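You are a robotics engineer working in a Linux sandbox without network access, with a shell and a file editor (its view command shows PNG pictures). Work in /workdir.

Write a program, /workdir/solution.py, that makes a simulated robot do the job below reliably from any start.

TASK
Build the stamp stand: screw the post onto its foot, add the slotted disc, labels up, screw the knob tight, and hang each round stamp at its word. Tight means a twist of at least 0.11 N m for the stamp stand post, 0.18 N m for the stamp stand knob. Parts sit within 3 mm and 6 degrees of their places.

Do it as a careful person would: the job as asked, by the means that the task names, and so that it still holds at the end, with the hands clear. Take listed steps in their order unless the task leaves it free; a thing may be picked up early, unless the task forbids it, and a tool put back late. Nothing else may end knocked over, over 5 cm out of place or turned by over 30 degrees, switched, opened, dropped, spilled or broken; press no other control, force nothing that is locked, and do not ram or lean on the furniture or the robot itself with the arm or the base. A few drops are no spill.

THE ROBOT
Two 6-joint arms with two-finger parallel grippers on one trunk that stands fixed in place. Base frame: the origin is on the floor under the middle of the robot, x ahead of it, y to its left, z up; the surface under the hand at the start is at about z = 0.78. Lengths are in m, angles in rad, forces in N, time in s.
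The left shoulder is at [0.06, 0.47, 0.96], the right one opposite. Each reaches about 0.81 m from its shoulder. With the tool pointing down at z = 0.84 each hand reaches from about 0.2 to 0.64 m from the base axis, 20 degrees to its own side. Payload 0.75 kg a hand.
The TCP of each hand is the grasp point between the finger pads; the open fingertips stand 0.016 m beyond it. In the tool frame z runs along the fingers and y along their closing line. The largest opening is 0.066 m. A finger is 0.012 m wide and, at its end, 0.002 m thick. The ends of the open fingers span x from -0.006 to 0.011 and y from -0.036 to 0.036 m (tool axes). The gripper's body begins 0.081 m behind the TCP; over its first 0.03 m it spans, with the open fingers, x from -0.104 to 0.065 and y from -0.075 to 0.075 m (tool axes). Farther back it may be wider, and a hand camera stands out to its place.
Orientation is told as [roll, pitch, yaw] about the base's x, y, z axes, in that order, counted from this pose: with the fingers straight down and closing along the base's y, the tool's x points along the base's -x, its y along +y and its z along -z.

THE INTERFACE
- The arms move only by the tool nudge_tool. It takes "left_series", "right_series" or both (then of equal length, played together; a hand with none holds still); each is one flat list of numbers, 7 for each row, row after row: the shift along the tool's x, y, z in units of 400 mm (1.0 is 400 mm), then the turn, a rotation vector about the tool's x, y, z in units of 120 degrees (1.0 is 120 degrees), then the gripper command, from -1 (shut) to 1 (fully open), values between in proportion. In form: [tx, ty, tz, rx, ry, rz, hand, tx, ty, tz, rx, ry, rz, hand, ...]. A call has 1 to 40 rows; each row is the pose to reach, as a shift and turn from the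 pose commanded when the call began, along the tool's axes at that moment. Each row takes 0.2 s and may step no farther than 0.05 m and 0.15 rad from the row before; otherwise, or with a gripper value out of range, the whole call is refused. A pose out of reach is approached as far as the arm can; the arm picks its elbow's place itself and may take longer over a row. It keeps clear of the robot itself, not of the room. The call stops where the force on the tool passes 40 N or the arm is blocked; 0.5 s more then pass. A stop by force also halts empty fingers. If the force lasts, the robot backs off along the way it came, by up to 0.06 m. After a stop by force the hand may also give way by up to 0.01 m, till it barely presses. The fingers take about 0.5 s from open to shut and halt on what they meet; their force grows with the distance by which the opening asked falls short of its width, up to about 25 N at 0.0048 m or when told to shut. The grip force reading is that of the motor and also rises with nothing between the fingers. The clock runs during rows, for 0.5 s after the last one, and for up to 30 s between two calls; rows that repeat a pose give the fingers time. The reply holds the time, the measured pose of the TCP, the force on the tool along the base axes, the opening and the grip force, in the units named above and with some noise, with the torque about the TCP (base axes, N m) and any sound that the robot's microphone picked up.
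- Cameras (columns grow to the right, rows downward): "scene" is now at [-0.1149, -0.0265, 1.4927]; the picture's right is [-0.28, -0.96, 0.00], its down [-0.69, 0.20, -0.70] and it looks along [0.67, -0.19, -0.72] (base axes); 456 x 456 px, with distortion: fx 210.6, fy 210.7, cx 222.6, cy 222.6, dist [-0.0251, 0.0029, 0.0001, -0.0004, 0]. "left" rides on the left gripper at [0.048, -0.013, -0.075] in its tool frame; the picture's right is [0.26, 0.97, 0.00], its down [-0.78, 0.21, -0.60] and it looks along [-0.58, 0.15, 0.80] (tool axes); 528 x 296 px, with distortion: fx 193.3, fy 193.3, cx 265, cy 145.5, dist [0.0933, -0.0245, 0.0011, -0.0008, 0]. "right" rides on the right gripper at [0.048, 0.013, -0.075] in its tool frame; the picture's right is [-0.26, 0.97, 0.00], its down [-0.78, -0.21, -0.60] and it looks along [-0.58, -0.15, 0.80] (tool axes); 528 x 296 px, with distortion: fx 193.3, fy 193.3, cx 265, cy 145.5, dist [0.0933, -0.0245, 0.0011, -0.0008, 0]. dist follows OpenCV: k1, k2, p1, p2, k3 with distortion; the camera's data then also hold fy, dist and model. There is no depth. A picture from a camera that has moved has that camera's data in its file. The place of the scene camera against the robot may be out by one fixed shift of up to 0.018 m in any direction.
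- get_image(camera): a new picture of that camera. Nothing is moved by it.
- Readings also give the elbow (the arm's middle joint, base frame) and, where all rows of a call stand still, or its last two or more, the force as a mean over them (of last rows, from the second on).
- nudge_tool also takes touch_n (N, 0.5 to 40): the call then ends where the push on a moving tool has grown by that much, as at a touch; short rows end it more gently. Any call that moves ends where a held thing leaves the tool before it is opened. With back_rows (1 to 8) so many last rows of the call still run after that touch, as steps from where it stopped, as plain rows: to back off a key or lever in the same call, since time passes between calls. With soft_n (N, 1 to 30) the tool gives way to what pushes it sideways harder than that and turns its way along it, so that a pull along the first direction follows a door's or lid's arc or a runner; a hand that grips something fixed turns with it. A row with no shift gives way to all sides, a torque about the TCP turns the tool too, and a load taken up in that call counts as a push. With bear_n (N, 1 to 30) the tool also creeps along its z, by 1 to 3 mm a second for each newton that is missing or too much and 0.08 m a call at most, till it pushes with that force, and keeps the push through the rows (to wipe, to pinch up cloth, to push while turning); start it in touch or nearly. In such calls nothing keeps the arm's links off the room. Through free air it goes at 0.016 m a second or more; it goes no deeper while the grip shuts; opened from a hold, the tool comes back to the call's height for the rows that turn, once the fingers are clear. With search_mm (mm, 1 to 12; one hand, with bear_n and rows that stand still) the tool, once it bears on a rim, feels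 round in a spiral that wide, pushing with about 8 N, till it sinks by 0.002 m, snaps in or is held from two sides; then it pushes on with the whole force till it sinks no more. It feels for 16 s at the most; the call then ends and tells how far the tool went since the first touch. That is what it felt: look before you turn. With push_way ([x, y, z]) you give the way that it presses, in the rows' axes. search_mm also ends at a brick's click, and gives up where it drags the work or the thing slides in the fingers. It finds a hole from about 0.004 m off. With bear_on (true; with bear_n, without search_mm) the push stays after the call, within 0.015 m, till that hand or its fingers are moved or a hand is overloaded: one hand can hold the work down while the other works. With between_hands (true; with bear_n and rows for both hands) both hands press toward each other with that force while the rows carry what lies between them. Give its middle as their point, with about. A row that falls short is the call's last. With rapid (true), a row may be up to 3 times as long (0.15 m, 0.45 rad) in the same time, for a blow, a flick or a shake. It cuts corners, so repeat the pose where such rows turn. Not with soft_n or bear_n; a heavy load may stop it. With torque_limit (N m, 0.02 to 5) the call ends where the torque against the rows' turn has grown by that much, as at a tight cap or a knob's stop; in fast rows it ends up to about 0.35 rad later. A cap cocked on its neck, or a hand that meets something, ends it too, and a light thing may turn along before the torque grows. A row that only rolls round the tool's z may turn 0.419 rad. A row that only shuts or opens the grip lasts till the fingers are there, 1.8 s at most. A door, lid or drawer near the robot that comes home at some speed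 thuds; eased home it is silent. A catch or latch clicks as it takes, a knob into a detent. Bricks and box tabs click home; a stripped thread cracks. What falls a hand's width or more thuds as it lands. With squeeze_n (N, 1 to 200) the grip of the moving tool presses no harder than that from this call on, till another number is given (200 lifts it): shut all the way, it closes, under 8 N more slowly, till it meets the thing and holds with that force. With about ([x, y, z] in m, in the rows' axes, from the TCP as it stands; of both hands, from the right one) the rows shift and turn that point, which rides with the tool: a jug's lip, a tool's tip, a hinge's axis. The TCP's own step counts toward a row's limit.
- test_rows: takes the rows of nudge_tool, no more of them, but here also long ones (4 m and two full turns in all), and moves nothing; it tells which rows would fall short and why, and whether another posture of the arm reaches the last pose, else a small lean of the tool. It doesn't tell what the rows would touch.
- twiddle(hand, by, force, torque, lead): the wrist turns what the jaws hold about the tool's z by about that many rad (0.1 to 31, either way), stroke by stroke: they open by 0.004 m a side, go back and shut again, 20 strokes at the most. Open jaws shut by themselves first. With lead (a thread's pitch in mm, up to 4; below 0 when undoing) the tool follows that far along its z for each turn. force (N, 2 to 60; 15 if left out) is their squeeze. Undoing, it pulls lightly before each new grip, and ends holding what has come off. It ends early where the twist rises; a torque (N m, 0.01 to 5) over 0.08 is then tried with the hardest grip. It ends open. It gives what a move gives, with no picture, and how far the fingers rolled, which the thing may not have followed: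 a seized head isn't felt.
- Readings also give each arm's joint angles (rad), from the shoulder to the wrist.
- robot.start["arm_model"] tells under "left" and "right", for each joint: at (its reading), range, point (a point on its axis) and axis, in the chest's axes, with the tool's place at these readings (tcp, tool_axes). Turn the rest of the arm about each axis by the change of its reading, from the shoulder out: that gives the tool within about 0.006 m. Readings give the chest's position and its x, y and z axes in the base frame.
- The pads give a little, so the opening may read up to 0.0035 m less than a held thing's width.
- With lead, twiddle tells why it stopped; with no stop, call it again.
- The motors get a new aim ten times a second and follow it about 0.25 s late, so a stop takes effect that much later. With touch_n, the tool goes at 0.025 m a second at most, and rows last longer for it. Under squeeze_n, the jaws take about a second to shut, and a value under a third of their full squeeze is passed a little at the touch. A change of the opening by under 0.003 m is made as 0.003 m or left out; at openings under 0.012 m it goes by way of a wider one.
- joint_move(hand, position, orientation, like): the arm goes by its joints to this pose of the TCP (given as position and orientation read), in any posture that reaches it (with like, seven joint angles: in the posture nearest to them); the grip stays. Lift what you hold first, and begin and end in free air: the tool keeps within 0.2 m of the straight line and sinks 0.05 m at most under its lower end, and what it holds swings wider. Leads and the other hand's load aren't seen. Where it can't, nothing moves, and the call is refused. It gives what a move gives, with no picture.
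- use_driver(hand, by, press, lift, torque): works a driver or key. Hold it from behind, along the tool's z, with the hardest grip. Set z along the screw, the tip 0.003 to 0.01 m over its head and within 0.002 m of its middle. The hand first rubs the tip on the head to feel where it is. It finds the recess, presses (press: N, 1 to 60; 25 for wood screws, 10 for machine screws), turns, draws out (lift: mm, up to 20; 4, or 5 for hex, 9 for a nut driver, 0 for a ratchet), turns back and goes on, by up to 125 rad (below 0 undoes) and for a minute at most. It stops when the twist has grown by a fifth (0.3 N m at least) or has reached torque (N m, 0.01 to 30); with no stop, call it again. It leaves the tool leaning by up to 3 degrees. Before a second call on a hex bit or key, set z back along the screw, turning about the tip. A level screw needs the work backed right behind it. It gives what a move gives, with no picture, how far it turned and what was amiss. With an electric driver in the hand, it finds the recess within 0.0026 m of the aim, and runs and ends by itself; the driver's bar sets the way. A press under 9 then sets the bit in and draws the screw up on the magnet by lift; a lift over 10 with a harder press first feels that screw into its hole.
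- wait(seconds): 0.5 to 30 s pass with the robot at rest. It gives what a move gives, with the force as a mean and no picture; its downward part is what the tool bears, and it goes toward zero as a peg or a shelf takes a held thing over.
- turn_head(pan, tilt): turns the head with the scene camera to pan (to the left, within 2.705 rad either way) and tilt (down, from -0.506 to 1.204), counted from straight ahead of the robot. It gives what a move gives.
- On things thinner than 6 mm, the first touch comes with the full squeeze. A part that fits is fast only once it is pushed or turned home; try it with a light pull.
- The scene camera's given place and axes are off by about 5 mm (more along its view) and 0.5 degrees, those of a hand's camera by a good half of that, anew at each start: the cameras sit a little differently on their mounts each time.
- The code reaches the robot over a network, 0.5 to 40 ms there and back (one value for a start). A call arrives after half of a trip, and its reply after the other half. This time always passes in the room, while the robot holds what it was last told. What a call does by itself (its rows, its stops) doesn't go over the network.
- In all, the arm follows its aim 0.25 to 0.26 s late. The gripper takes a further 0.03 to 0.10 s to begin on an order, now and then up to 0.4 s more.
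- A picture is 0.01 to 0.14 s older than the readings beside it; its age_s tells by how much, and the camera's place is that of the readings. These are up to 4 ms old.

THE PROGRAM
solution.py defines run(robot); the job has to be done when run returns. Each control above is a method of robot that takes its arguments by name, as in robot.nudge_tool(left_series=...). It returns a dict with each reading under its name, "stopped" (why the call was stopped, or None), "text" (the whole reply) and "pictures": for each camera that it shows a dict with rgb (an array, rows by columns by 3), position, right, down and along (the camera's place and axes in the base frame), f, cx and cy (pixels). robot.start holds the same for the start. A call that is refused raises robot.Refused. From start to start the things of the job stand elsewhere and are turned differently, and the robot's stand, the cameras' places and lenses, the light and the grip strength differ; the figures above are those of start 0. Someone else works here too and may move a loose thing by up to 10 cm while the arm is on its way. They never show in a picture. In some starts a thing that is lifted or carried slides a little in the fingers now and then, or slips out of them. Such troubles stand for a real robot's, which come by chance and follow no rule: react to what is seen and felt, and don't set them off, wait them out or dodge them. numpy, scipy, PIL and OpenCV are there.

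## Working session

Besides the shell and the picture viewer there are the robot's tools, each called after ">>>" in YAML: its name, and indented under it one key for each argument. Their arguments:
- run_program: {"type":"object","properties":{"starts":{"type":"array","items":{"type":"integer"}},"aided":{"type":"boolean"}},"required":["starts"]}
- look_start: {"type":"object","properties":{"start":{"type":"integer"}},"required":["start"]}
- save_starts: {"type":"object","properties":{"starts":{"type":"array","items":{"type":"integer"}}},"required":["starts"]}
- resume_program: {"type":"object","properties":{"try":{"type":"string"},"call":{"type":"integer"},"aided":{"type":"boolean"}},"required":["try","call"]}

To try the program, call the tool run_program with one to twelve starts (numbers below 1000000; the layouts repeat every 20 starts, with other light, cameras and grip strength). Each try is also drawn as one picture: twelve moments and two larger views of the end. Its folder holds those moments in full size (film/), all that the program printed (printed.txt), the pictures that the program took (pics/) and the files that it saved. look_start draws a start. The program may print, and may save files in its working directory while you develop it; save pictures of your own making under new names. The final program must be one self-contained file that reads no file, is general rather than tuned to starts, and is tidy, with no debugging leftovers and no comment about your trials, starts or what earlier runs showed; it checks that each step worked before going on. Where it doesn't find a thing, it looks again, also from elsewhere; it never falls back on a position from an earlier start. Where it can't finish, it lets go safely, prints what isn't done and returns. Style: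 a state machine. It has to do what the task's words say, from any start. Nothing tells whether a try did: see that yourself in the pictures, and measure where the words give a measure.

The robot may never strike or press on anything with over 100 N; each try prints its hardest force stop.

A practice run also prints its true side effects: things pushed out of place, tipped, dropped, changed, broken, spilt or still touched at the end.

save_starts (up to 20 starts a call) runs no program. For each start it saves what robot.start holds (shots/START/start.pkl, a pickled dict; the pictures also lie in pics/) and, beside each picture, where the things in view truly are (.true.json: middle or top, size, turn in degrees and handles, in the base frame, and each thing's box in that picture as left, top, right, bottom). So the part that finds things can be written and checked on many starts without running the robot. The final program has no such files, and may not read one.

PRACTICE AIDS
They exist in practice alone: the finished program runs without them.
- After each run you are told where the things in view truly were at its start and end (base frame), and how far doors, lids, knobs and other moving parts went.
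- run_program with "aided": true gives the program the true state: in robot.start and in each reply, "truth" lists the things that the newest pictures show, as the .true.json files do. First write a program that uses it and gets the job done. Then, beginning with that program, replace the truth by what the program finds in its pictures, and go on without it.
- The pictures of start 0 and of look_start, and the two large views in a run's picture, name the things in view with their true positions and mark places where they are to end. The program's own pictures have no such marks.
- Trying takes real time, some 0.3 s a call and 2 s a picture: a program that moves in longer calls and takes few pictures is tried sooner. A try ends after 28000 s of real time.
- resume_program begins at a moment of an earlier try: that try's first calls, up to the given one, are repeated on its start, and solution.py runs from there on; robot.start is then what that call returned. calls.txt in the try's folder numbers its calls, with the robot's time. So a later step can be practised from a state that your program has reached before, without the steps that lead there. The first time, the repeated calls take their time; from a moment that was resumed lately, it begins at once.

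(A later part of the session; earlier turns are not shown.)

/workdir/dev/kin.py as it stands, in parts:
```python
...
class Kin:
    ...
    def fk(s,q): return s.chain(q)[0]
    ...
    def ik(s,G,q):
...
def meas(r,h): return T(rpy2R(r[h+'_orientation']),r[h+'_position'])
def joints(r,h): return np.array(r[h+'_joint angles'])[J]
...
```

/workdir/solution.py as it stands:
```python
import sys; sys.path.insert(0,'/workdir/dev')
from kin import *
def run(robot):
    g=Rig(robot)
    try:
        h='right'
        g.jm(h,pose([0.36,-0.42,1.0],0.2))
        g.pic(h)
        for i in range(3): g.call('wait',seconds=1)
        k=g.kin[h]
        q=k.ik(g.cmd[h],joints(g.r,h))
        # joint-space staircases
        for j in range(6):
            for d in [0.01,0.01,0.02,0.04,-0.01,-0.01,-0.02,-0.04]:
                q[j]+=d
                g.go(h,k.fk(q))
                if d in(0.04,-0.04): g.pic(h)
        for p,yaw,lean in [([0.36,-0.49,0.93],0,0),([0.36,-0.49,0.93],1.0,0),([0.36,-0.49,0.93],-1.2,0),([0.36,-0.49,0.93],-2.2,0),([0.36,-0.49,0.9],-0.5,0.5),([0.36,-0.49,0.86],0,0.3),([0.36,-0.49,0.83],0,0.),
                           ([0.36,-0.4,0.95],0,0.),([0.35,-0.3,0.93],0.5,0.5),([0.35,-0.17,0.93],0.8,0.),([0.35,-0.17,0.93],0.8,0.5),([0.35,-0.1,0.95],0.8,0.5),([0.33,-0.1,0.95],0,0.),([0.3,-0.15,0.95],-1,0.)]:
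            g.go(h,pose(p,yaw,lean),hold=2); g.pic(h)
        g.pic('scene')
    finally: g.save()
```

>>> run_program:
  starts: [0,20]

```text
start 0: the program ran to its end; ended at 73 s after 94 calls; force stops 0; side effects: none; picture: runs/004_start0/film.png
truly, at the start (base frame, m): stamp stand foot middle [0.334, -0.17, 0.797], turned 91.0 degrees; slotted disc middle [0.351, -0.49, 0.79], turned -37.0 degrees; void stamp middle [0.305, -0.077, 0.814], turned -112.0 degrees; rush stamp middle [0.382, -0.266, 0.814], turned -115.0 degrees; due stamp middle [0.387, 0.038, 0.814], turned -161.0 degrees; posted stamp middle [0.268, -0.319, 0.814], turned -77.0 degrees; sent stamp middle [0.383, -0.026, 0.814], turned -148.0 degrees; copy stamp middle [0.46, -0.331, 0.814], turned -96.0 degrees; audit stamp middle [0.268, 0.042, 0.814], turned -114.0 degrees; draft stamp middle [0.366, -0.321, 0.814], turned -105.0 degrees; final stamp middle [0.309, -0.013, 0.814], turned -56.0 degrees; credit stamp middle [0.328, 0.072, 0.814], turned 27.0 degrees; stamp stand post middle [0.356, 0.121, 0.838], turned -62.0 degrees; stamp stand knob middle [0.305, 0.129, 0.789], turned -114.0 degrees; rubber stamp middle [0.54, -0.34, 0.817], turned -90.0 degrees; rubber stamp middle [0.54, -0.26, 0.817], turned -94.0 degrees
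truly, at the end (base frame, m): stamp stand foot middle [0.334, -0.17, 0.797], turned 91.0 degrees; slotted disc middle [0.351, -0.49, 0.79], turned -37.0 degrees; void stamp middle [0.305, -0.077, 0.814], turned -112.0 degrees; rush stamp middle [0.382, -0.266, 0.814], turned -115.0 degrees; due stamp middle [0.387, 0.038, 0.814], turned -161.0 degrees; posted stamp middle [0.268, -0.319, 0.814], turned -77.0 degrees; sent stamp middle [0.383, -0.026, 0.814], turned -148.0 degrees; copy stamp middle [0.46, -0.331, 0.814], turned -96.0 degrees; audit stamp middle [0.268, 0.042, 0.814], turned -114.0 degrees; draft stamp middle [0.366, -0.321, 0.814], turned -105.0 degrees; final stamp middle [0.309, -0.013, 0.814], turned -56.0 degrees; credit stamp middle [0.328, 0.072, 0.814], turned 27.0 degrees; stamp stand post middle [0.356, 0.121, 0.838], turned -62.0 degrees; stamp stand knob middle [0.305, 0.129, 0.789], turned -114.0 degrees; rubber stamp middle [0.54, -0.26, 0.817], turned -94.0 degrees; badge slot punch lever middle [0.619, -0.14, 0.893], turned to -0.0 degrees (shut 0.0, open 50.0)
truly, parts that move: badge slot punch lever turns from 0 (shut) to 50 (open) degrees: -0 at the start, -0 to -0 on the way, -0 at the end

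start 20: the program ran to its end; ended at 70 s after 94 calls; force stops 0; side effects: none; picture: runs/004_start20/film.png
truly, at the start (base frame, m): stamp stand foot middle [0.334, -0.17, 0.797], turned 91.0 degrees; slotted disc middle [0.351, -0.49, 0.79], turned -37.0 degrees; void stamp middle [0.305, -0.077, 0.814], turned -112.0 degrees; rush stamp middle [0.382, -0.266, 0.814], turned -115.0 degrees; due stamp middle [0.387, 0.038, 0.814], turned -161.0 degrees; posted stamp middle [0.268, -0.319, 0.814], turned -77.0 degrees; sent stamp middle [0.383, -0.026, 0.814], turned -148.0 degrees; copy stamp middle [0.46, -0.331, 0.814], turned -96.0 degrees; audit stamp middle [0.268, 0.042, 0.814], turned -114.0 degrees; draft stamp middle [0.366, -0.321, 0.814], turned -105.0 degrees; final stamp middle [0.309, -0.013, 0.814], turned -56.0 degrees; credit stamp middle [0.328, 0.072, 0.814], turned 27.0 degrees; stamp stand post middle [0.356, 0.121, 0.838], turned -62.0 degrees; stamp stand knob middle [0.305, 0.129, 0.789], turned -114.0 degrees; rubber stamp middle [0.54, -0.34, 0.817], turned -90.0 degrees; blunt pencil middle [0.522, -0.503, 0.784], turned -92.0 degrees
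truly, at the end (base frame, m): stamp stand foot middle [0.334, -0.17, 0.797], turned 91.0 degrees; slotted disc middle [0.351, -0.49, 0.79], turned -37.0 degrees; void stamp middle [0.305, -0.077, 0.814], turned -112.0 degrees; rush stamp middle [0.382, -0.266, 0.814], turned -115.0 degrees; due stamp middle [0.387, 0.038, 0.814], turned -161.0 degrees; posted stamp middle [0.268, -0.319, 0.814], turned -77.0 degrees; sent stamp middle [0.383, -0.026, 0.814], turned -148.0 degrees; copy stamp middle [0.46, -0.331, 0.814], turned -96.0 degrees; audit stamp middle [0.268, 0.042, 0.814], turned -114.0 degrees; draft stamp middle [0.366, -0.321, 0.814], turned -105.0 degrees; final stamp middle [0.309, -0.013, 0.814], turned -56.0 degrees; credit stamp middle [0.328, 0.072, 0.814], turned 27.0 degrees; stamp stand post middle [0.356, 0.121, 0.838], turned -62.0 degrees; stamp stand knob middle [0.305, 0.129, 0.789], turned -114.0 degrees; rubber stamp middle [0.54, -0.26, 0.817], turned -94.0 degrees; badge slot punch lever middle [0.619, -0.14, 0.893], turned to -0.0 degrees (shut 0.0, open 50.0)
truly, parts that move: badge slot punch lever turns from 0 (shut) to 50 (open) degrees: -0 at the start, -0 to -0 on the way, -0 at the end
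```

```bash
cd /workdir; ls -la --time-style=full-iso runs/*/printed.txt runs/*/solution.py runs/*/film.png
```

```text
-rw-r--r-- 1 agent agent 777397 1970-01-01 00:00:00.000000000 +0000 runs/003_start0/film.png
-rw-r--r-- 1 agent agent  11094 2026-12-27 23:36:36.920366923 +0000 runs/003_start0/printed.txt
-rw-r--r-- 1 agent agent   1483 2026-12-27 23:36:11.284371907 +0000 runs/003_start0/solution.py
-rw-r--r-- 1 agent agent 912622 1970-01-01 00:00:00.000000000 +0000 runs/004_start0/film.png
-rw-r--r-- 1 agent agent      0 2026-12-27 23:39:13.227773003 +0000 runs/004_start0/printed.txt
-rw-r--r-- 1 agent agent   1045 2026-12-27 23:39:12.649326391 +0000 runs/004_start0/solution.py
-rw-r--r-- 1 agent agent 952579 1970-01-01 00:00:00.000000000 +0000 runs/004_start20/film.png
-rw-r--r-- 1 agent agent      0 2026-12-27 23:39:13.514326790 +0000 runs/004_start20/printed.txt
-rw-r--r-- 1 agent agent   1045 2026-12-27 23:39:12.983165239 +0000 runs/004_start20/solution.py
```

```bash
cd /workdir; cat > dev/an1.py <<'E'
import sys; sys.path.insert(0,'/workdir/dev')
from kin import *
np.set_printoptions(precision=1,suppress=True,linewidth=200)
for run in sys.argv[1:]:
    L=pickle.load(open(f'runs/{run}/log.pkl','rb'))
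    k=Kin(L[0][2],'right'); pq=None
    for n,a,r,c in L[1:]:
        if 'right_position' not in r: continue
        q=joints(r,'right'); M=meas(r,'right'); qm=k.ik(M,q); qc=k.ik(c['right'],q)
        print(n[:5],r['time_s'],'dcmd',(qc-pq)*1000 if pq is not None else '', 'err',(q-qc)*1000,'dp',(M[:3,3]-c['right'][:3,3])*1000,'F',np.array(r['right_ft_force']), 'fkerr %.1f'%(np.linalg.norm(k.fk(q)[:3,3]-M[:3,3])*1000))
        pq=qc
E
python3 dev/an1.py 004_start0; python3 dev/an1.py 004_start20 | cut -c1-110 | head -30
```

```text
joint 1.1 dcmd  err [ 6.  27.3 -4.4  0.2  5.7 11.8] dp [ 0.4  2.  -7.1] F [7.2 1.3 1.9] fkerr 0.3
wait 2.7 dcmd [ 0.  0.  0. -0.  0.  0.] err [ 3.  27.3 -2.4  0.2  3.7  9.8] dp [ 0.6  1.1 -7.4] F [5.7 2.7 3.3] fkerr 0.2
wait 4.2 dcmd [ 0.  0. -0. -0. -0.  0.] err [ 3.  25.3 -0.4  0.2  3.7  9.8] dp [ 0.4  1.  -7.5] F [6.8 1.6 1. ] fkerr 0.3
wait 5.7 dcmd [0. 0. 0. 0. 0. 0.] err [ 3.  25.3 -0.4  0.2  3.7  9.8] dp [ 0.3  0.9 -7.6] F [5.8 0.5 1.8] fkerr 0.2
nudge 6.4 dcmd [10.  0.  0. -0. -0. -0.] err [ 0.  25.3  0.6 -1.8  3.7  5.8] dp [ 0.2 -0.5 -7.5] F [4.8 0.4 1.2] fkerr 0.4
nudge 7.2 dcmd [10. -0.  0.  0. -0.  0.] err [-5.  25.3  0.6  0.2  2.7 -1.2] dp [ 0.6 -1.5 -7.8] F [6.5 0.5 1.5] fkerr 0.1
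nudge 7.9 dcmd [20.  0. -0. -0.  0. -0.] err [-1.  24.3  0.6 -1.8  2.7  4.8] dp [ 0.3 -0.9 -7.9] F [5.5 0.6 2.2] fkerr 0.4
nudge 8.6 dcmd [40. -0. -0.  0.  0.  0.] err [-2.  24.3  0.6 -1.8 -1.3  4.8] dp [ 1.3 -0.7 -8.1] F [7.4 1.3 2.6] fkerr 0.5
nudge 9.4 dcmd [-10.   0.   0.  -0.  -0.   0.] err [ 2.  24.3  2.6  0.2 -1.3 -2.2] dp [ 0.1  1.1 -7.9] F [ 2.6  1.1 -2.4] fkerr 0.5
nudge 10.2 dcmd [-10.   0.   0.  -0.  -0.  -0.] err [ 5.  24.3  2.6 -1.8  0.7 -1.2] dp [ 0.1  1.4 -7.9] F [3.8 1.  0.1] fkerr 0.5
nudge 11.0 dcmd [-20.  -0.   0.  -0.  -0.  -0.] err [ 6.  24.3  2.6 -1.8  0.7 -1.2] dp [-0.1  1.7 -7.8] F [4.7 1.6 0.9] fkerr 0.5
nudge 11.8 dcmd [-40.   0.   0.   0.  -0.  -0.] err [ 6.  24.3  4.6 -2.8 -1.3  4.8] dp [-0.5  1.1 -8.4] F [7.3 2.5 2.1] fkerr 0.4
nudge 12.5 dcmd [ 0. 10. -0. -0.  0.  0.] err [ 3.  14.3  4.6 -1.8 -1.3  4.8] dp [-0.7  0.4 -5.5] F [2.3 0.6 2.3] fkerr 0.2
nudge 13.3 dcmd [ 0. 10. -0.  0.  0.  0.] err [ 1.   4.3  6.6  2.2 -3.3  2.8] dp [-1.   0.3 -2.6] F [0.5 1.  2.5] fkerr 0.7
nudge 14.0 dcmd [ 0. 20. -0.  0.  0. -0.] err [-1.  -1.7  6.6  0.2 -3.3  0.8] dp [-1.   0.1 -0.8] F [-2.9 -0.1  1.2] fkerr 0.8
nudge 14.8 dcmd [ 0. 40.  0. -0. -0.  0.] err [ 1.   1.3  7.6  0.2 -3.3  0.8] dp [-1.4 -0.2 -2.2] F [-3.8 -0.6 -0.8] fkerr 0.4
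nudge 15.5 dcmd [ -0. -10.   0.  -0.  -0.   0.] err [ 1.  11.3  6.6  2.2 -3.3  0.8] dp [-1.2  0.2 -5.4] F [-1.4  0.3 -1.9] fkerr 0.4
nudge 16.2 dcmd [ -0. -10.   0.  -0.  -0.  -0.] err [ 1.  21.3  6.6  0.2 -3.3  0.8] dp [-0.9 -0.1 -8.3] F [ 4.6  0.6 -0.2] fkerr 0.3
nudge 17.0 dcmd [ -0. -20.   0.  -0.  -0.  -0.] err [-1.  27.3  6.6  0.2 -1.3  2.8] dp [ -0.7  -0.3 -10. ] F [ 6.2  0.  -0.7] fkerr 0.3
nudge 17.7 dcmd [ -0. -40.   0.   0.  -0.  -0.] err [-1.  32.3  4.6 -1.8  0.7  2.8] dp [  0.2  -0.5 -11.4] F [ 3.2  0.3 -2. ] fkerr 0.5
nudge 18.5 dcmd [-0. -0. 10.  0.  0. -0.] err [ 1.  27.3 -2.4 -1.8  0.7  4.8] dp [ 1.5  0.2 -7.6] F [7.3 0.6 0.9] fkerr 0.1
nudge 19.2 dcmd [-0.  0. 10. -0. -0.  0.] err [ 1.  27.3 -1.4 -2.8  0.7  4.8] dp [ 1.2  0.2 -7.3] F [8.  0.9 1.8] fkerr 0.5
nudge 19.9 dcmd [ 0. -0. 20. -0.  0.  0.] err [ 1.  25.3 -0.4  0.2 -1.3  4.8] dp [ 1.   0.5 -7.4] F [7.9 1.8 0.9] fkerr 0.1
nudge 20.7 dcmd [ 0.  0. 40. -0.  0.  0.] err [ 1.  25.3 -0.4  2.2 -1.3  4.8] dp [ 0.7  0.3 -7. ] F [7.3 2.9 1.2] fkerr 0.5
nudge 21.5 dcmd [ -0.   0. -10.  -0.  -0.   0.] err [ 1.  25.3 11.6  2.2 -1.3  4.8] dp [-2.7 -0.3 -9.8] F [-0.1  0.9 -3.8] fkerr 0.8
nudge 22.3 dcmd [ -0.  -0. -10.   0.  -0.   0.] err [ 1.  25.3 12.6  0.2 -1.3  4.8] dp [ -3.   -0.4 -10.6] F [-0.4 -0.4 -5.2] fkerr 0.2
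nudge 23.0 dcmd [ -0.  -0. -20.  -0.  -0.   0.] err [ 1.  24.3 16.6  0.2 -1.3  4.8] dp [ -3.7  -0.3 -11.6] F [-1.4  0.7 -3.7] fkerr 0.2
nudge 23.7 dcmd [ -0.  -0. -40.   0.  -0.  -0.] err [ 1.  24.3 18.6  0.2 -1.3  4.8] dp [ -4.2  -0.6 -12.6] F [ 0.3  0.2 -3.4] fkerr 0.4
nudge 24.5 dcmd [ 0.  0. -0. 10.  0. -0.] err [ 1.  24.3 16.6 -2.8 -1.3  4.8] dp [ -3.6  -1.2 -12.3] F [ 0.3 -0.6 -4.3] fkerr 0.5
nudge 25.2 dcmd [ 0. -0.  0. 10. -0. -0.] err [ 1.  24.3 16.6 -5.8 -1.3  4.8] dp [ -3.1  -1.8 -11.9] F [ 0.4 -0.5 -3.7] fkerr 0.5
nudge 25.9 dcmd [ 0.  0. -0. 20.  0.  0.] err [ 1.  24.3 14.6 -1.8 -1.3  0.8] dp [ -2.8  -0.8 -11.3] F [-1.   0.7 -2.9] fkerr 0.4
nudge 26.7 dcmd [ 0.  0. -0. 40.  0. -0.] err [ 1.  24.3 12.6 -6.8 -1.3  0.8] dp [ -2.2  -1.8 -11. ] F [-1.4 -0.7 -4.2] fkerr 0.4
nudge 27.4 dcmd [ -0.   0.  -0. -10.   0.   0.] err [ 1.  24.3 12.6 -1.8 -1.3  0.8] dp [ -2.4  -0.7 -10.7] F [ 0.7  0.1 -3.6] fkerr 0.4
nudge 28.2 dcmd [ -0.   0.  -0. -10.   0.   0.] err [ 1.  24.3 11.6  1.2 -1.3  0.8] dp [ -2.4   0.1 -10.1] F [ 1.2  0.4 -2.7] fkerr 0.6
nudge 28.9 dcmd [  0.  -0.  -0. -20.   0.   0.] err [-1.  22.3 11.6  4.2 -1.3  0.8] dp [ -2.    0.1 -10.2] F [-2.  -0.4 -4.3] fkerr 0.2
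nudge 29.6 dcmd [ -0.  -0.   0. -40.  -0.   0.] err [-1.  22.3 11.6  7.2 -1.3  0.8] dp [-2.2  1.  -9.7] F [-0.9  0.6 -3.9] fkerr 0.5
nudge 30.4 dcmd [ 0.  0. -0.  0. 10.  0.] err [ -1.   22.3   9.6   3.2 -11.3   0.8] dp [ 0.2  0.7 -9.5] F [ 3.8  1.  -1.4] fkerr 0.4
nudge 31.1 dcmd [-0.  0.  0. -0. 10. -0.] err [ -1.   22.3   9.6  -1.8 -10.3   2.8] dp [ 0.2 -0.2 -9.5] F [ 1.5  0.9 -2.9] fkerr 0.4
nudge 31.8 dcmd [-0. -0. -0. -0. 20. -0.] err [ -1.   22.3   9.6   2.2 -11.3   2.8] dp [ 0.3  0.  -9.5] F [ 1.2  0.9 -3. ] fkerr 0.2
nudge 32.6 dcmd [-0.  0.  0. -0. 40. -0.] err [-1.  22.3  9.6  0.2 -8.3  2.8] dp [-0.4 -0.6 -9. ] F [-1.1 -1.2 -3.4] fkerr 0.5
nudge 33.3 dcmd [ -0.  -0.   0.  -0. -10.   0.] err [-1.  22.3  9.6  0.2  3.7  2.8] dp [-2.5 -0.9 -8.6] F [ 1.5  0.3 -1.9] fkerr 0.5
nudge 34.1 dcmd [ -0.  -0.   0.  -0. -10.   0.] err [-1.  22.3  9.6  0.2  4.7  2.8] dp [-2.7 -0.6 -8.6] F [ 0.5  0.7 -1.3] fkerr 0.5
nudge 34.8 dcmd [  0.   0.  -0.   0. -20.   0.] err [-1.  22.3  7.6  0.2  5.7  2.8] dp [-2.8 -0.5 -8.6] F [ 0.6 -0.5 -0.8] fkerr 0.5
nudge 35.5 dcmd [ -0.  -0.  -0.  -0. -40.   0.] err [-1.  20.3  7.6  2.2  7.7  4.8] dp [-2.7 -0.1 -8.8] F [ 0.5  1.1 -1.2] fkerr 0.6
nudge 36.3 dcmd [ 0.  0. -0.  0.  0. 10.] err [-1.  20.3  7.6  2.2  0.7 -5.2] dp [-1.5 -0.2 -8.6] F [3.6 0.4 0. ] fkerr 0.3
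nudge 37.0 dcmd [ 0.  0. -0. -0.  0. 10.] err [-1.  20.3  7.6  0.2 -3.3 -7.2] dp [-1.   0.  -8.6] F [ 3.2  0.7 -0.7] fkerr 0.6
nudge 37.7 dcmd [-0.  0.  0. -0.  0. 20.] err [ 1.  20.3  7.6 -1.8 -3.3  2.8] dp [-1.  -0.2 -8.5] F [ 3.1 -0.4 -0.4] fkerr 0.4
nudge 38.5 dcmd [ 0. -0. -0.  0.  0. 40.] err [ 1.  20.3  7.6 -1.8 -3.3 -0.2] dp [-0.9 -0.2 -8.4] F [ 3.   0.2 -0.1] fkerr 0.3
nudge 39.2 dcmd [ -0.  -0.   0.  -0.  -0. -10.] err [ 1.  20.3  7.6  0.2 -3.3  2.8] dp [-0.9  0.1 -8.3] F [3.7 1.2 0.9] fkerr 0.2
nudge 40.0 dcmd [ -0.  -0.   0.  -0.  -0. -10.] err [ 1.  20.3  7.6 -1.8 -3.3  6.8] dp [-0.9 -0.1 -8.3] F [4.3 0.3 0.2] fkerr 0.3
nudge 40.7 dcmd [  0.  -0.   0.  -0.  -0. -20.] err [ 1.  20.3  7.6 -1.8 -1.3  5.8] dp [-1.3 -0.1 -8.3] F [-1.3 -0.2 -3.4] fkerr 0.3
nudge 41.4 dcmd [  0.   0.  -0.   0.   0. -40.] err [ 1.  20.3  7.6  0.2 -1.3  2.8] dp [-1.2  0.3 -8.1] F [4.7 2.2 1.1] fkerr 0.3
nudge 43.0 dcmd [-231.7   68.7  174.3   -0.  -243.   -31.7] err [0.7 3.6 1.3 0.2 2.7 1.4] dp [-1.2  0.5 -1.6] F [2.1 1.6 3.3] fkerr 0.3
nudge 45.6 dcmd [   0.3    0.    -0.    -0.7   -0.4 -999.3] err [1.4 3.6 3.3 0.9 0.1 7.8] dp [-1.1  0.2 -2.1] F [1.1 0.4 1.5] fkerr 0.5
nudge 49.7 dcmd [  -0.5   -0.4    0.4    1.6   -0.1 2198.8] err [ 0.9  5.9  3.9 -2.7  0.2 -6. ] dp [-1.5  0.2 -2.7] F [-1.7  1.3  0.7] fkerr 0.3
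nudge 52.3 dcmd [   0.2   -0.2    0.3   -0.1   -0.8 1000.2] err [ 1.7  6.2  3.6 -2.6  1.  -3.2] dp [-1.6  0.3 -2.8] F [-3.2 -0.2  0.3] fkerr 0.2
nudge 55.9 dcmd [  185.5  -153.4   375.5  -572.3  -566.7 -1069.9] err [ 3.2 23.6 -1.9  6.7  1.8  3.7] dp [-1.5  0.8 -6.8] F [ 6.5  1.9 -0.2] fkerr 0.5
nudge 57.6 dcmd [ -201.8   149.1   -44.1   624.2   -57.6 -1189. ] err [ 3.  -1.5 16.2 -0.6 -8.6  4.7] dp [-4.3  1.1 -3. ] F [-4.9  2.2  0.5] fkerr 0.6
nudge 59.2 dcmd [  16.2  221.4 -188.3  -52.8  265.4   59.3] err [-1.3  2.1 12.5  3.2 -7.  -0.6] dp [-3.9  0.3 -2.9] F [-6.4  1.   0.6] fkerr 0.3
nudge 61.0 dcmd [ 295.7 -222.  -210.9    0.3  432.9  295.6] err [-2.  27.1 15.5 -2.1 -6.9 -5.2] dp [ -4.   -1.8 -12.7] F [ 0.   0.2 -5.9] fkerr 0.4
nudge 63.1 dcmd [ 313.  -143.9  315.8  -41.6 -671.1 -155.9] err [-3.  26.  -3.3  1.5  9.2  2.7] dp [-0.8 -1.1 -8.1] F [6.2 3.9 0.6] fkerr 0.5
nudge 65.1 dcmd [ 260.2  503.7 -712.6   41.4  708.1  -70.8] err [-3.2  4.3 15.3 -1.9 -5.9  7.6] dp [-1.5 -3.3 -5.9] F [-5.4 -6.8 -1.8] fkerr 0.5
nudge 66.9 dcmd [   0.7 -250.2  433.7   -2.8 -683.5    2.7] err [ 2.1 32.5 -5.5 -6.1 12.6  9.8] dp [ -1.3  -1.  -13.1] F [ 6.1  5.2 -1.5] fkerr 0.3
nudge 68.2 dcmd [ 130.   127.7 -242.7 -101.6  121.4  194.8] err [-2.9  4.8 10.3  1.5  1.2  0. ] dp [-1.1 -3.5 -6.2] F [-5.2 -7.9 -1.8] fkerr 0.1
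nudge 70.6 dcmd [   7.3  234.2 -431.   105.   690.2  740.3] err [ 0.8  7.6 10.3 -0.5 -2.9 -7.3] dp [-1.9 -1.7 -7. ] F [-5.3 -9.3 -2.3] fkerr 0.6
nudge 73.2 dcmd [ -13.  -187.3  278.6    0.1  -92.   986.9] err [ 4.8 39.9 -4.3  1.3 11.1 -8.2] dp [ -2.2   0.1 -14.1] F [ 6.2  7.9 -0.1] fkerr 0.8
joint 1.1 dcmd  err [-4.  27.3 -2.5  0.1  3.7  5.7] dp [ 1.  -0.9 -7.4] F [9.1 0.5 2.2] fkerr 0.2
wait 2.6 dcmd [ 0.  0.  0. -0. -0.  0.] err [-3.  25.3  0.5  0.1  2.7  2.7] dp [ 0.1 -1.1 -8.2] F [ 7.9 -0.3  
wait 4.1 dcmd [-0.  0.  0.  0. -0. -0.] err [-3.  25.3  2.5  0.1  2.7  2.7] dp [-0.1 -1.1 -8.3] F [6.4 1.  1.9
wait 5.6 dcmd [0. 0. 0. 0. 0. 0.] err [-3.  25.3  2.5  0.1  2.7  2.7] dp [-0.3 -1.  -8.4] F [7.1 0.5 1.1] fker
nudge 6.3 dcmd [10.  0.  0.  0. -0.  0.] err [-7.  24.3  2.5  0.1  0.7 -2.3] dp [ 0.  -1.9 -8.3] F [7.  0.2 1.
nudge 7.0 dcmd [10.  0.  0.  0. -0. -0.] err [-5.  24.3  4.5  0.1 -1.3 -1.3] dp [ 0.3 -1.6 -8.4] F [7.  1.  1.
nudge 7.7 dcmd [20.  0. -0. -0.  0. -0.] err [-4.  24.3  4.5  0.1 -1.3 -1.3] dp [ 0.  -1.4 -8.3] F [8.  0.6 2.
nudge 8.4 dcmd [40. -0. -0. -0.  0.  0.] err [-6.  20.3  7.5  0.1 -6.3 -1.3] dp [-0.  -1.7 -9. ] F [7.1 2.4 2.
nudge 9.1 dcmd [-10.   0.   0.  -0.  -0.  -0.] err [ 2.  20.3  9.5  3.1 -6.3 -1.3] dp [-0.8  1.  -9. ] F [ 2.4
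nudge 9.8 dcmd [-10.  -0.   0.   0.  -0.   0.] err [ 2.  20.3  9.5  2.1 -3.3 -2.3] dp [-1.3  0.9 -9.1] F [-0.6
nudge 10.6 dcmd [-20.   0.  -0.  -0.   0.  -0.] err [ 6.  20.3  7.5 -1.9 -4.3  0.7] dp [-1.2  1.4 -8.9] F [2.3
nudge 11.3 dcmd [-40.   0.  -0.   0.   0.   0.] err [ 6.  20.3  7.5 -1.9 -4.3 -2.3] dp [-1.1  1.3 -8.8] F [-0.
nudge 12.0 dcmd [ 0. 10. -0.  0.  0.  0.] err [ 1.  10.3  6.5  0.1 -1.3 -1.3] dp [-1.2 -0.2 -5. ] F [-5.2 -0.7
nudge 12.7 dcmd [-0. 10. -0. -0.  0. -0.] err [ 1.   2.3  6.5 -1.9 -1.3 -1.3] dp [-1.2 -0.5 -2.3] F [-4.6 -1.1
nudge 13.4 dcmd [ 0. 20. -0. -0.  0.  0.] err [-1.  -0.7  6.5  0.1 -1.3 -1.3] dp [-1.4 -0.2 -1.6] F [-3.2 -0.2
nudge 14.1 dcmd [ 0. 40.  0. -0. -0.  0.] err [ 1.   1.3  7.5  0.1 -3.3 -1.3] dp [-1.5 -0.4 -2.7] F [-4.5 -0.2
nudge 14.8 dcmd [  0. -10.   0.   0.  -0.   0.] err [ 1.  13.3  6.5  0.1 -3.3 -1.3] dp [-1.2 -0.3 -6. ] F [ 2.
nudge 15.6 dcmd [  0. -10.   0.   0.  -0.   0.] err [-1.  23.3  6.5  0.1 -1.3 -1.3] dp [-1.1 -0.3 -8.9] F [ 4.
nudge 16.3 dcmd [  0. -20.   0.   0.  -0.   0.] err [-1.  27.3  6.5  0.1 -1.3 -1.3] dp [-0.7 -0.2 -9.9] F [6.1
nudge 17.0 dcmd [  0. -40.  -0.  -0.   0.   0.] err [-1.  27.3  4.5  0.1 -1.3 -2.3] dp [-0.1 -0.2 -9.9] F [ 5.
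nudge 17.7 dcmd [-0. -0. 10. -0.  0. -0.] err [-1.  25.3 -3.5  0.1 -1.3 -1.3] dp [ 2.1  0.1 -6.7] F [ 7.6 -0.3
nudge 18.5 dcmd [-0.  0. 10.  0.  0. -0.] err [ 1.  24.3 -3.5  2.1 -1.3 -1.3] dp [ 1.7  0.5 -6.2] F [6.6 0.2 0
nudge 19.2 dcmd [-0. -0. 20.  0.  0. -0.] err [ 1.  24.3 -4.5  0.1 -1.3  2.7] dp [ 2.   0.7 -6.1] F [6.7 0.8 0
nudge 19.9 dcmd [ 0. -0. 40. -0.  0.  0.] err [ 1.  24.3 -7.5  2.1 -1.3  2.7] dp [ 2.4  1.  -4.9] F [6.7 0.6 1
nudge 20.7 dcmd [ -0.   0. -10.  -0.  -0.  -0.] err [ 3.  24.3  4.5 -1.9 -1.3  2.7] dp [-1.  -0.1 -7.9] F [ 3.
nudge 21.4 dcmd [ -0.  -0. -10.  -0.  -0.   0.] err [ 1.  24.3  7.5 -1.9  2.7  4.7] dp [-2.4 -0.1 -8.8] F [-1.
nudge 22.1 dcmd [ -0.  -0. -20.  -0.  -0.   0.] err [ 1.  24.3 13.5  0.1  2.7  4.7] dp [ -3.6  -0.2 -10.4] F [
nudge 22.8 dcmd [  0.   0. -40.   0.   0.  -0.] err [ 1.  24.3 11.5  0.1  2.7  4.7] dp [ -2.7   0.  -10.4] F [
nudge 23.5 dcmd [ 0.  0. -0. 10.  0. -0.] err [ 1.  24.3  9.5 -2.9  2.7  4.7] dp [ -2.2  -0.5 -10.3] F [ 0.   
nudge 24.2 dcmd [ 0.  0.  0. 10. -0. -0.] err [ 1.  24.3  9.5 -3.9  2.7  4.7] dp [-2.2 -0.7 -9.7] F [ 0.4  0.1
```

```bash
cd /workdir; cat > dev/mont.py <<'E'
import sys,glob,cv2,numpy as np,os
# mont.py out cols scale files...
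out,cols,sc=sys.argv[1],int(sys.argv[2]),float(sys.argv[3])
T=[]
for f in sys.argv[4:]:
    im=cv2.imread(f)
    if im.shape[:2]!=(296,528):
        s=min(296/im.shape[0],528/im.shape[1]); im=cv2.resize(im,None,fx=s,fy=s,interpolation=cv2.INTER_AREA); z=np.zeros((296,528,3),np.uint8); z[:im.shape[0],:im.shape[1]]=im[:296,:528]; im=z
    im=cv2.resize(im,None,fx=sc,fy=sc,interpolation=cv2.INTER_CUBIC)
    cv2.putText(im,os.path.basename(f)[:-4],(5,im.shape[0]-8),0,0.6,(0,255,255),1); T.append(im)
while len(T)%cols: T.append(T[0]*0)
cv2.imwrite(out,np.vstack([np.hstack(T[i:i+cols]) for i in range(0,len(T),cols)]))
E
python3 dev/mont.py v/a.png 3 1.2 $(ls runs/004_start0/pics/*right.png | tail -14)
```

```text
(no output)
```

View /workdir/v/a.png

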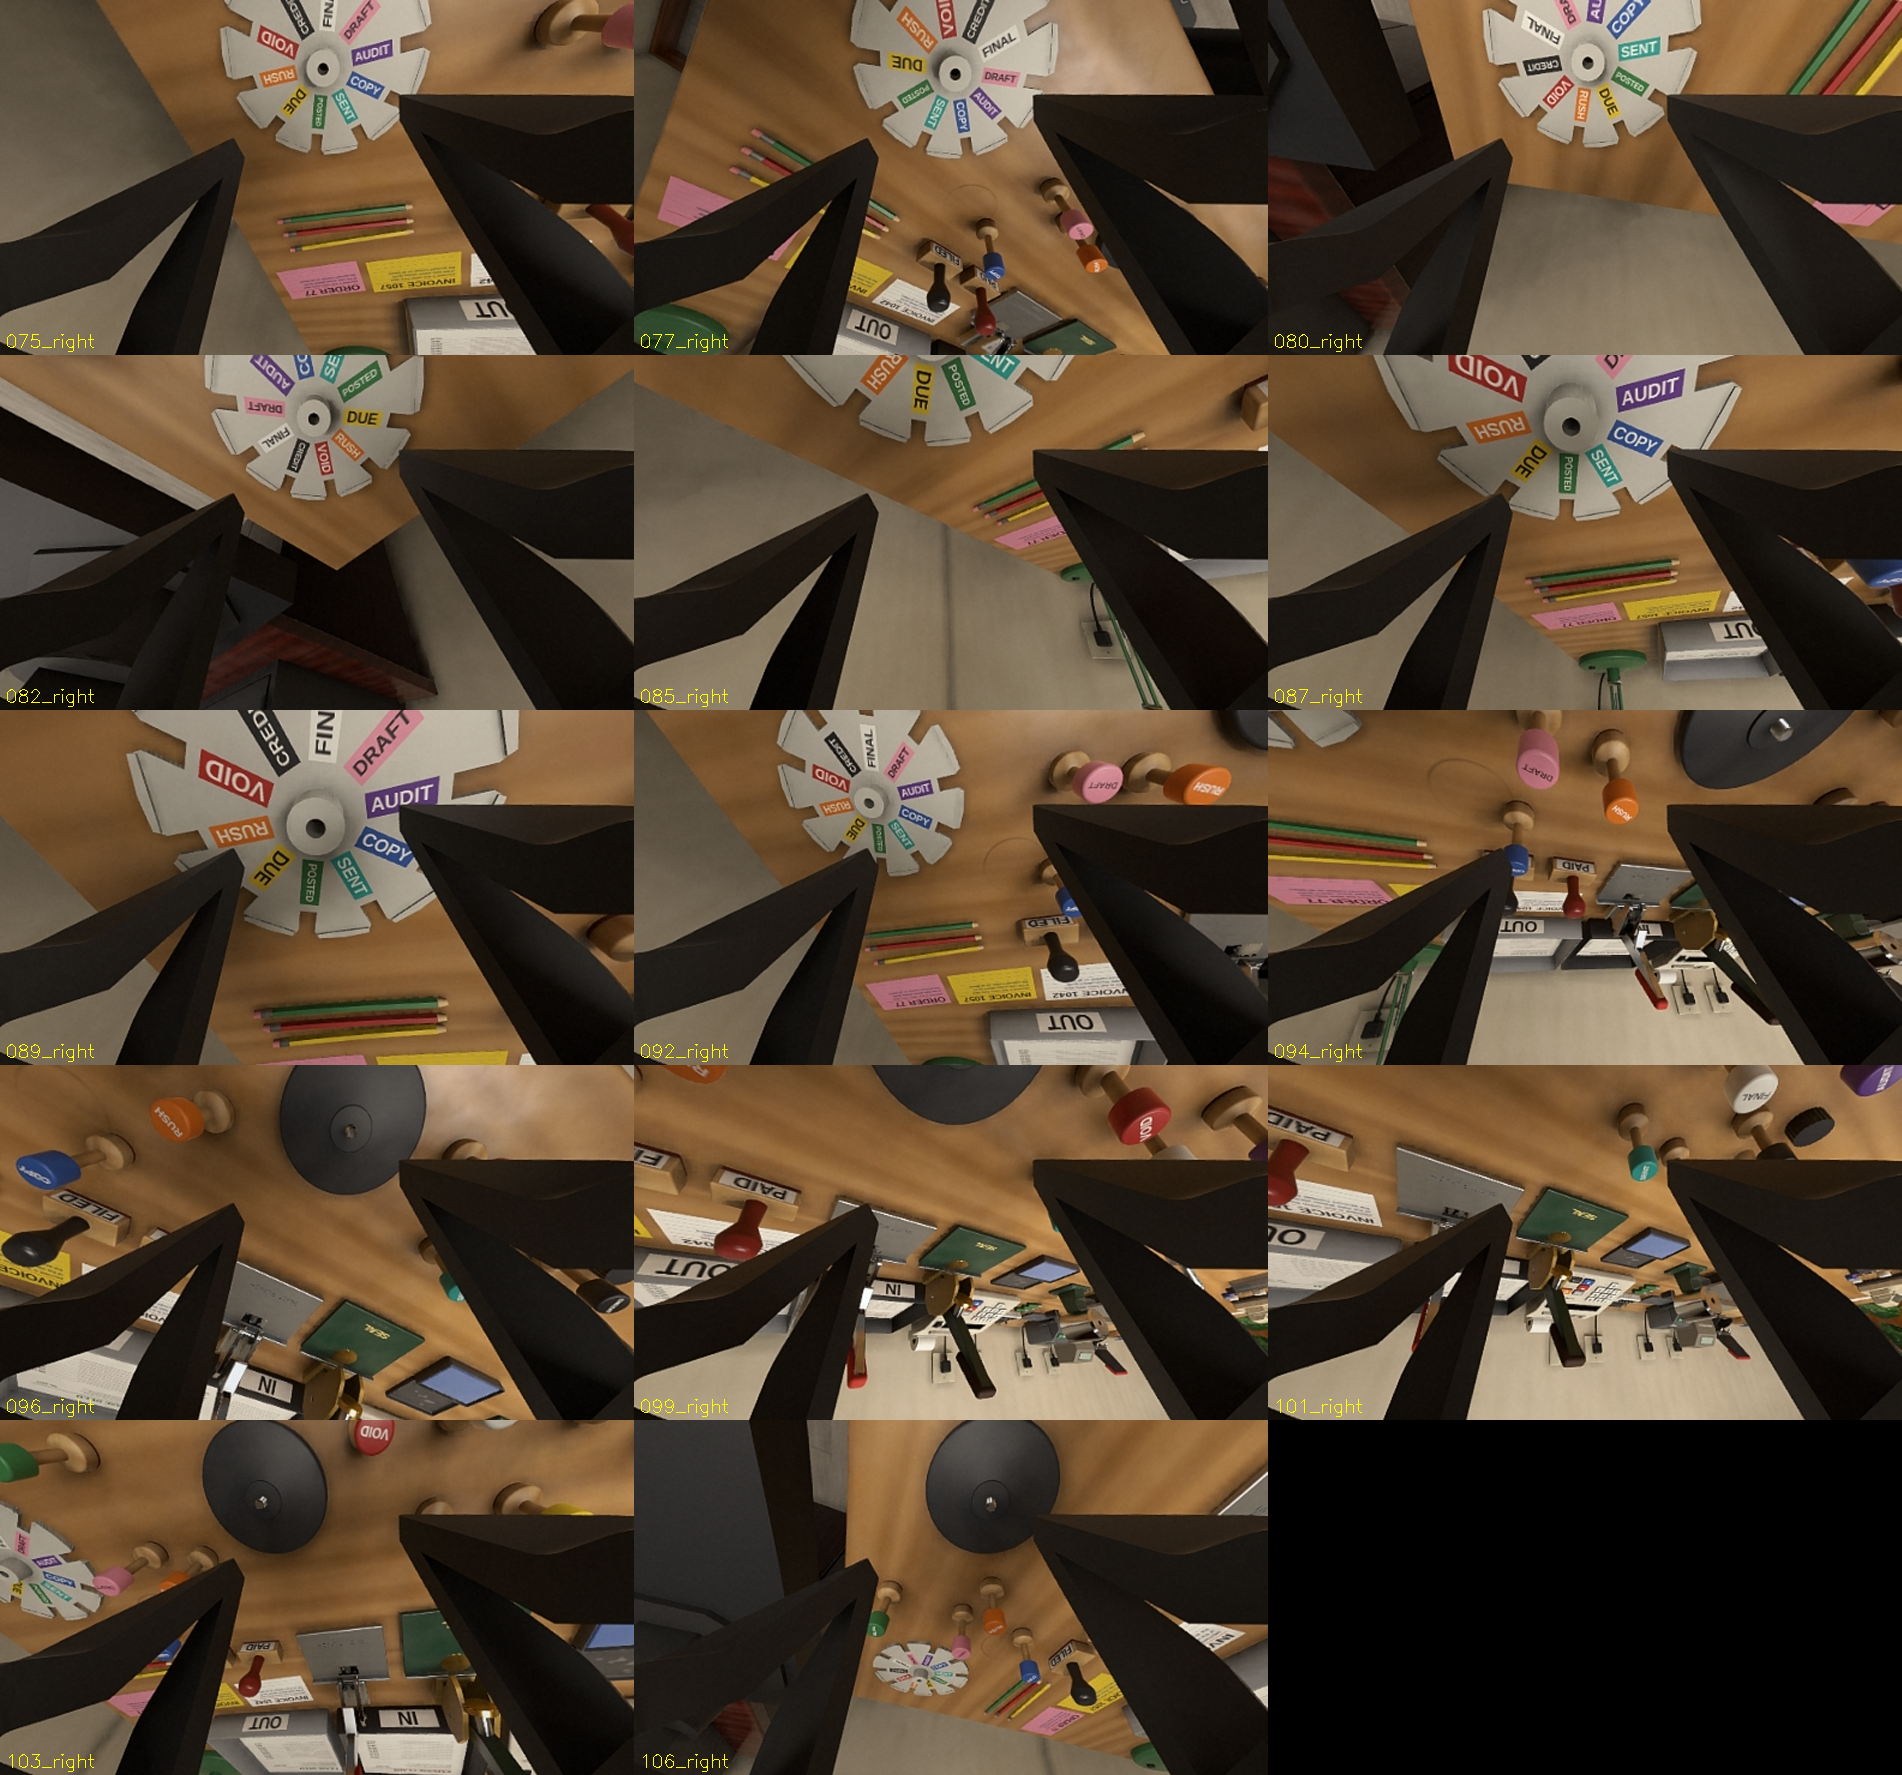

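```bash
cd /workdir; cat > dev/crop.py <<'E'
import sys,cv2,numpy as np
# crop.py out scale file:x0,y0,x1,y1 ...
out,sc=sys.argv[1],float(sys.argv[2]); T=[]
for a in sys.argv[3:]:
    f,b=a.split(':'); x0,y0,x1,y1=map(int,b.split(','))
    im=cv2.imread(f)[y0:y1,x0:x1]
    im=(255*(im/255.)**0.75).astype(np.uint8)
    T.append(cv2.resize(im,None,fx=sc,fy=sc,interpolation=cv2.INTER_CUBIC))
rows=[];cur=[]
for t in T:
    if cur and sum(c.shape[1] for c in cur)+t.shape[1]>1700: rows.append(cur); cur=[]
    cur.append(t)
rows.append(cur)
R=[np.hstack([np.pad(t,((0,max(c.shape[0] for c in r)-t.shape[0]),(0,4),(0,0))) for t in r]) for r in rows]
W=max(r.shape[1] for r in R)
cv2.imwrite(out,np.vstack([np.pad(r,((0,4),(0,W-r.shape[1]),(0,0))) for r in R]))
E
P=runs/004_start0/pics; python3 dev/crop.py v/a.png 4.5 $P/089_right.png:90,0,450,200 $P/094_right.png:190,0,470,130 $P/099_right.png:360,0,440,90 
```

```text
(no output)
```

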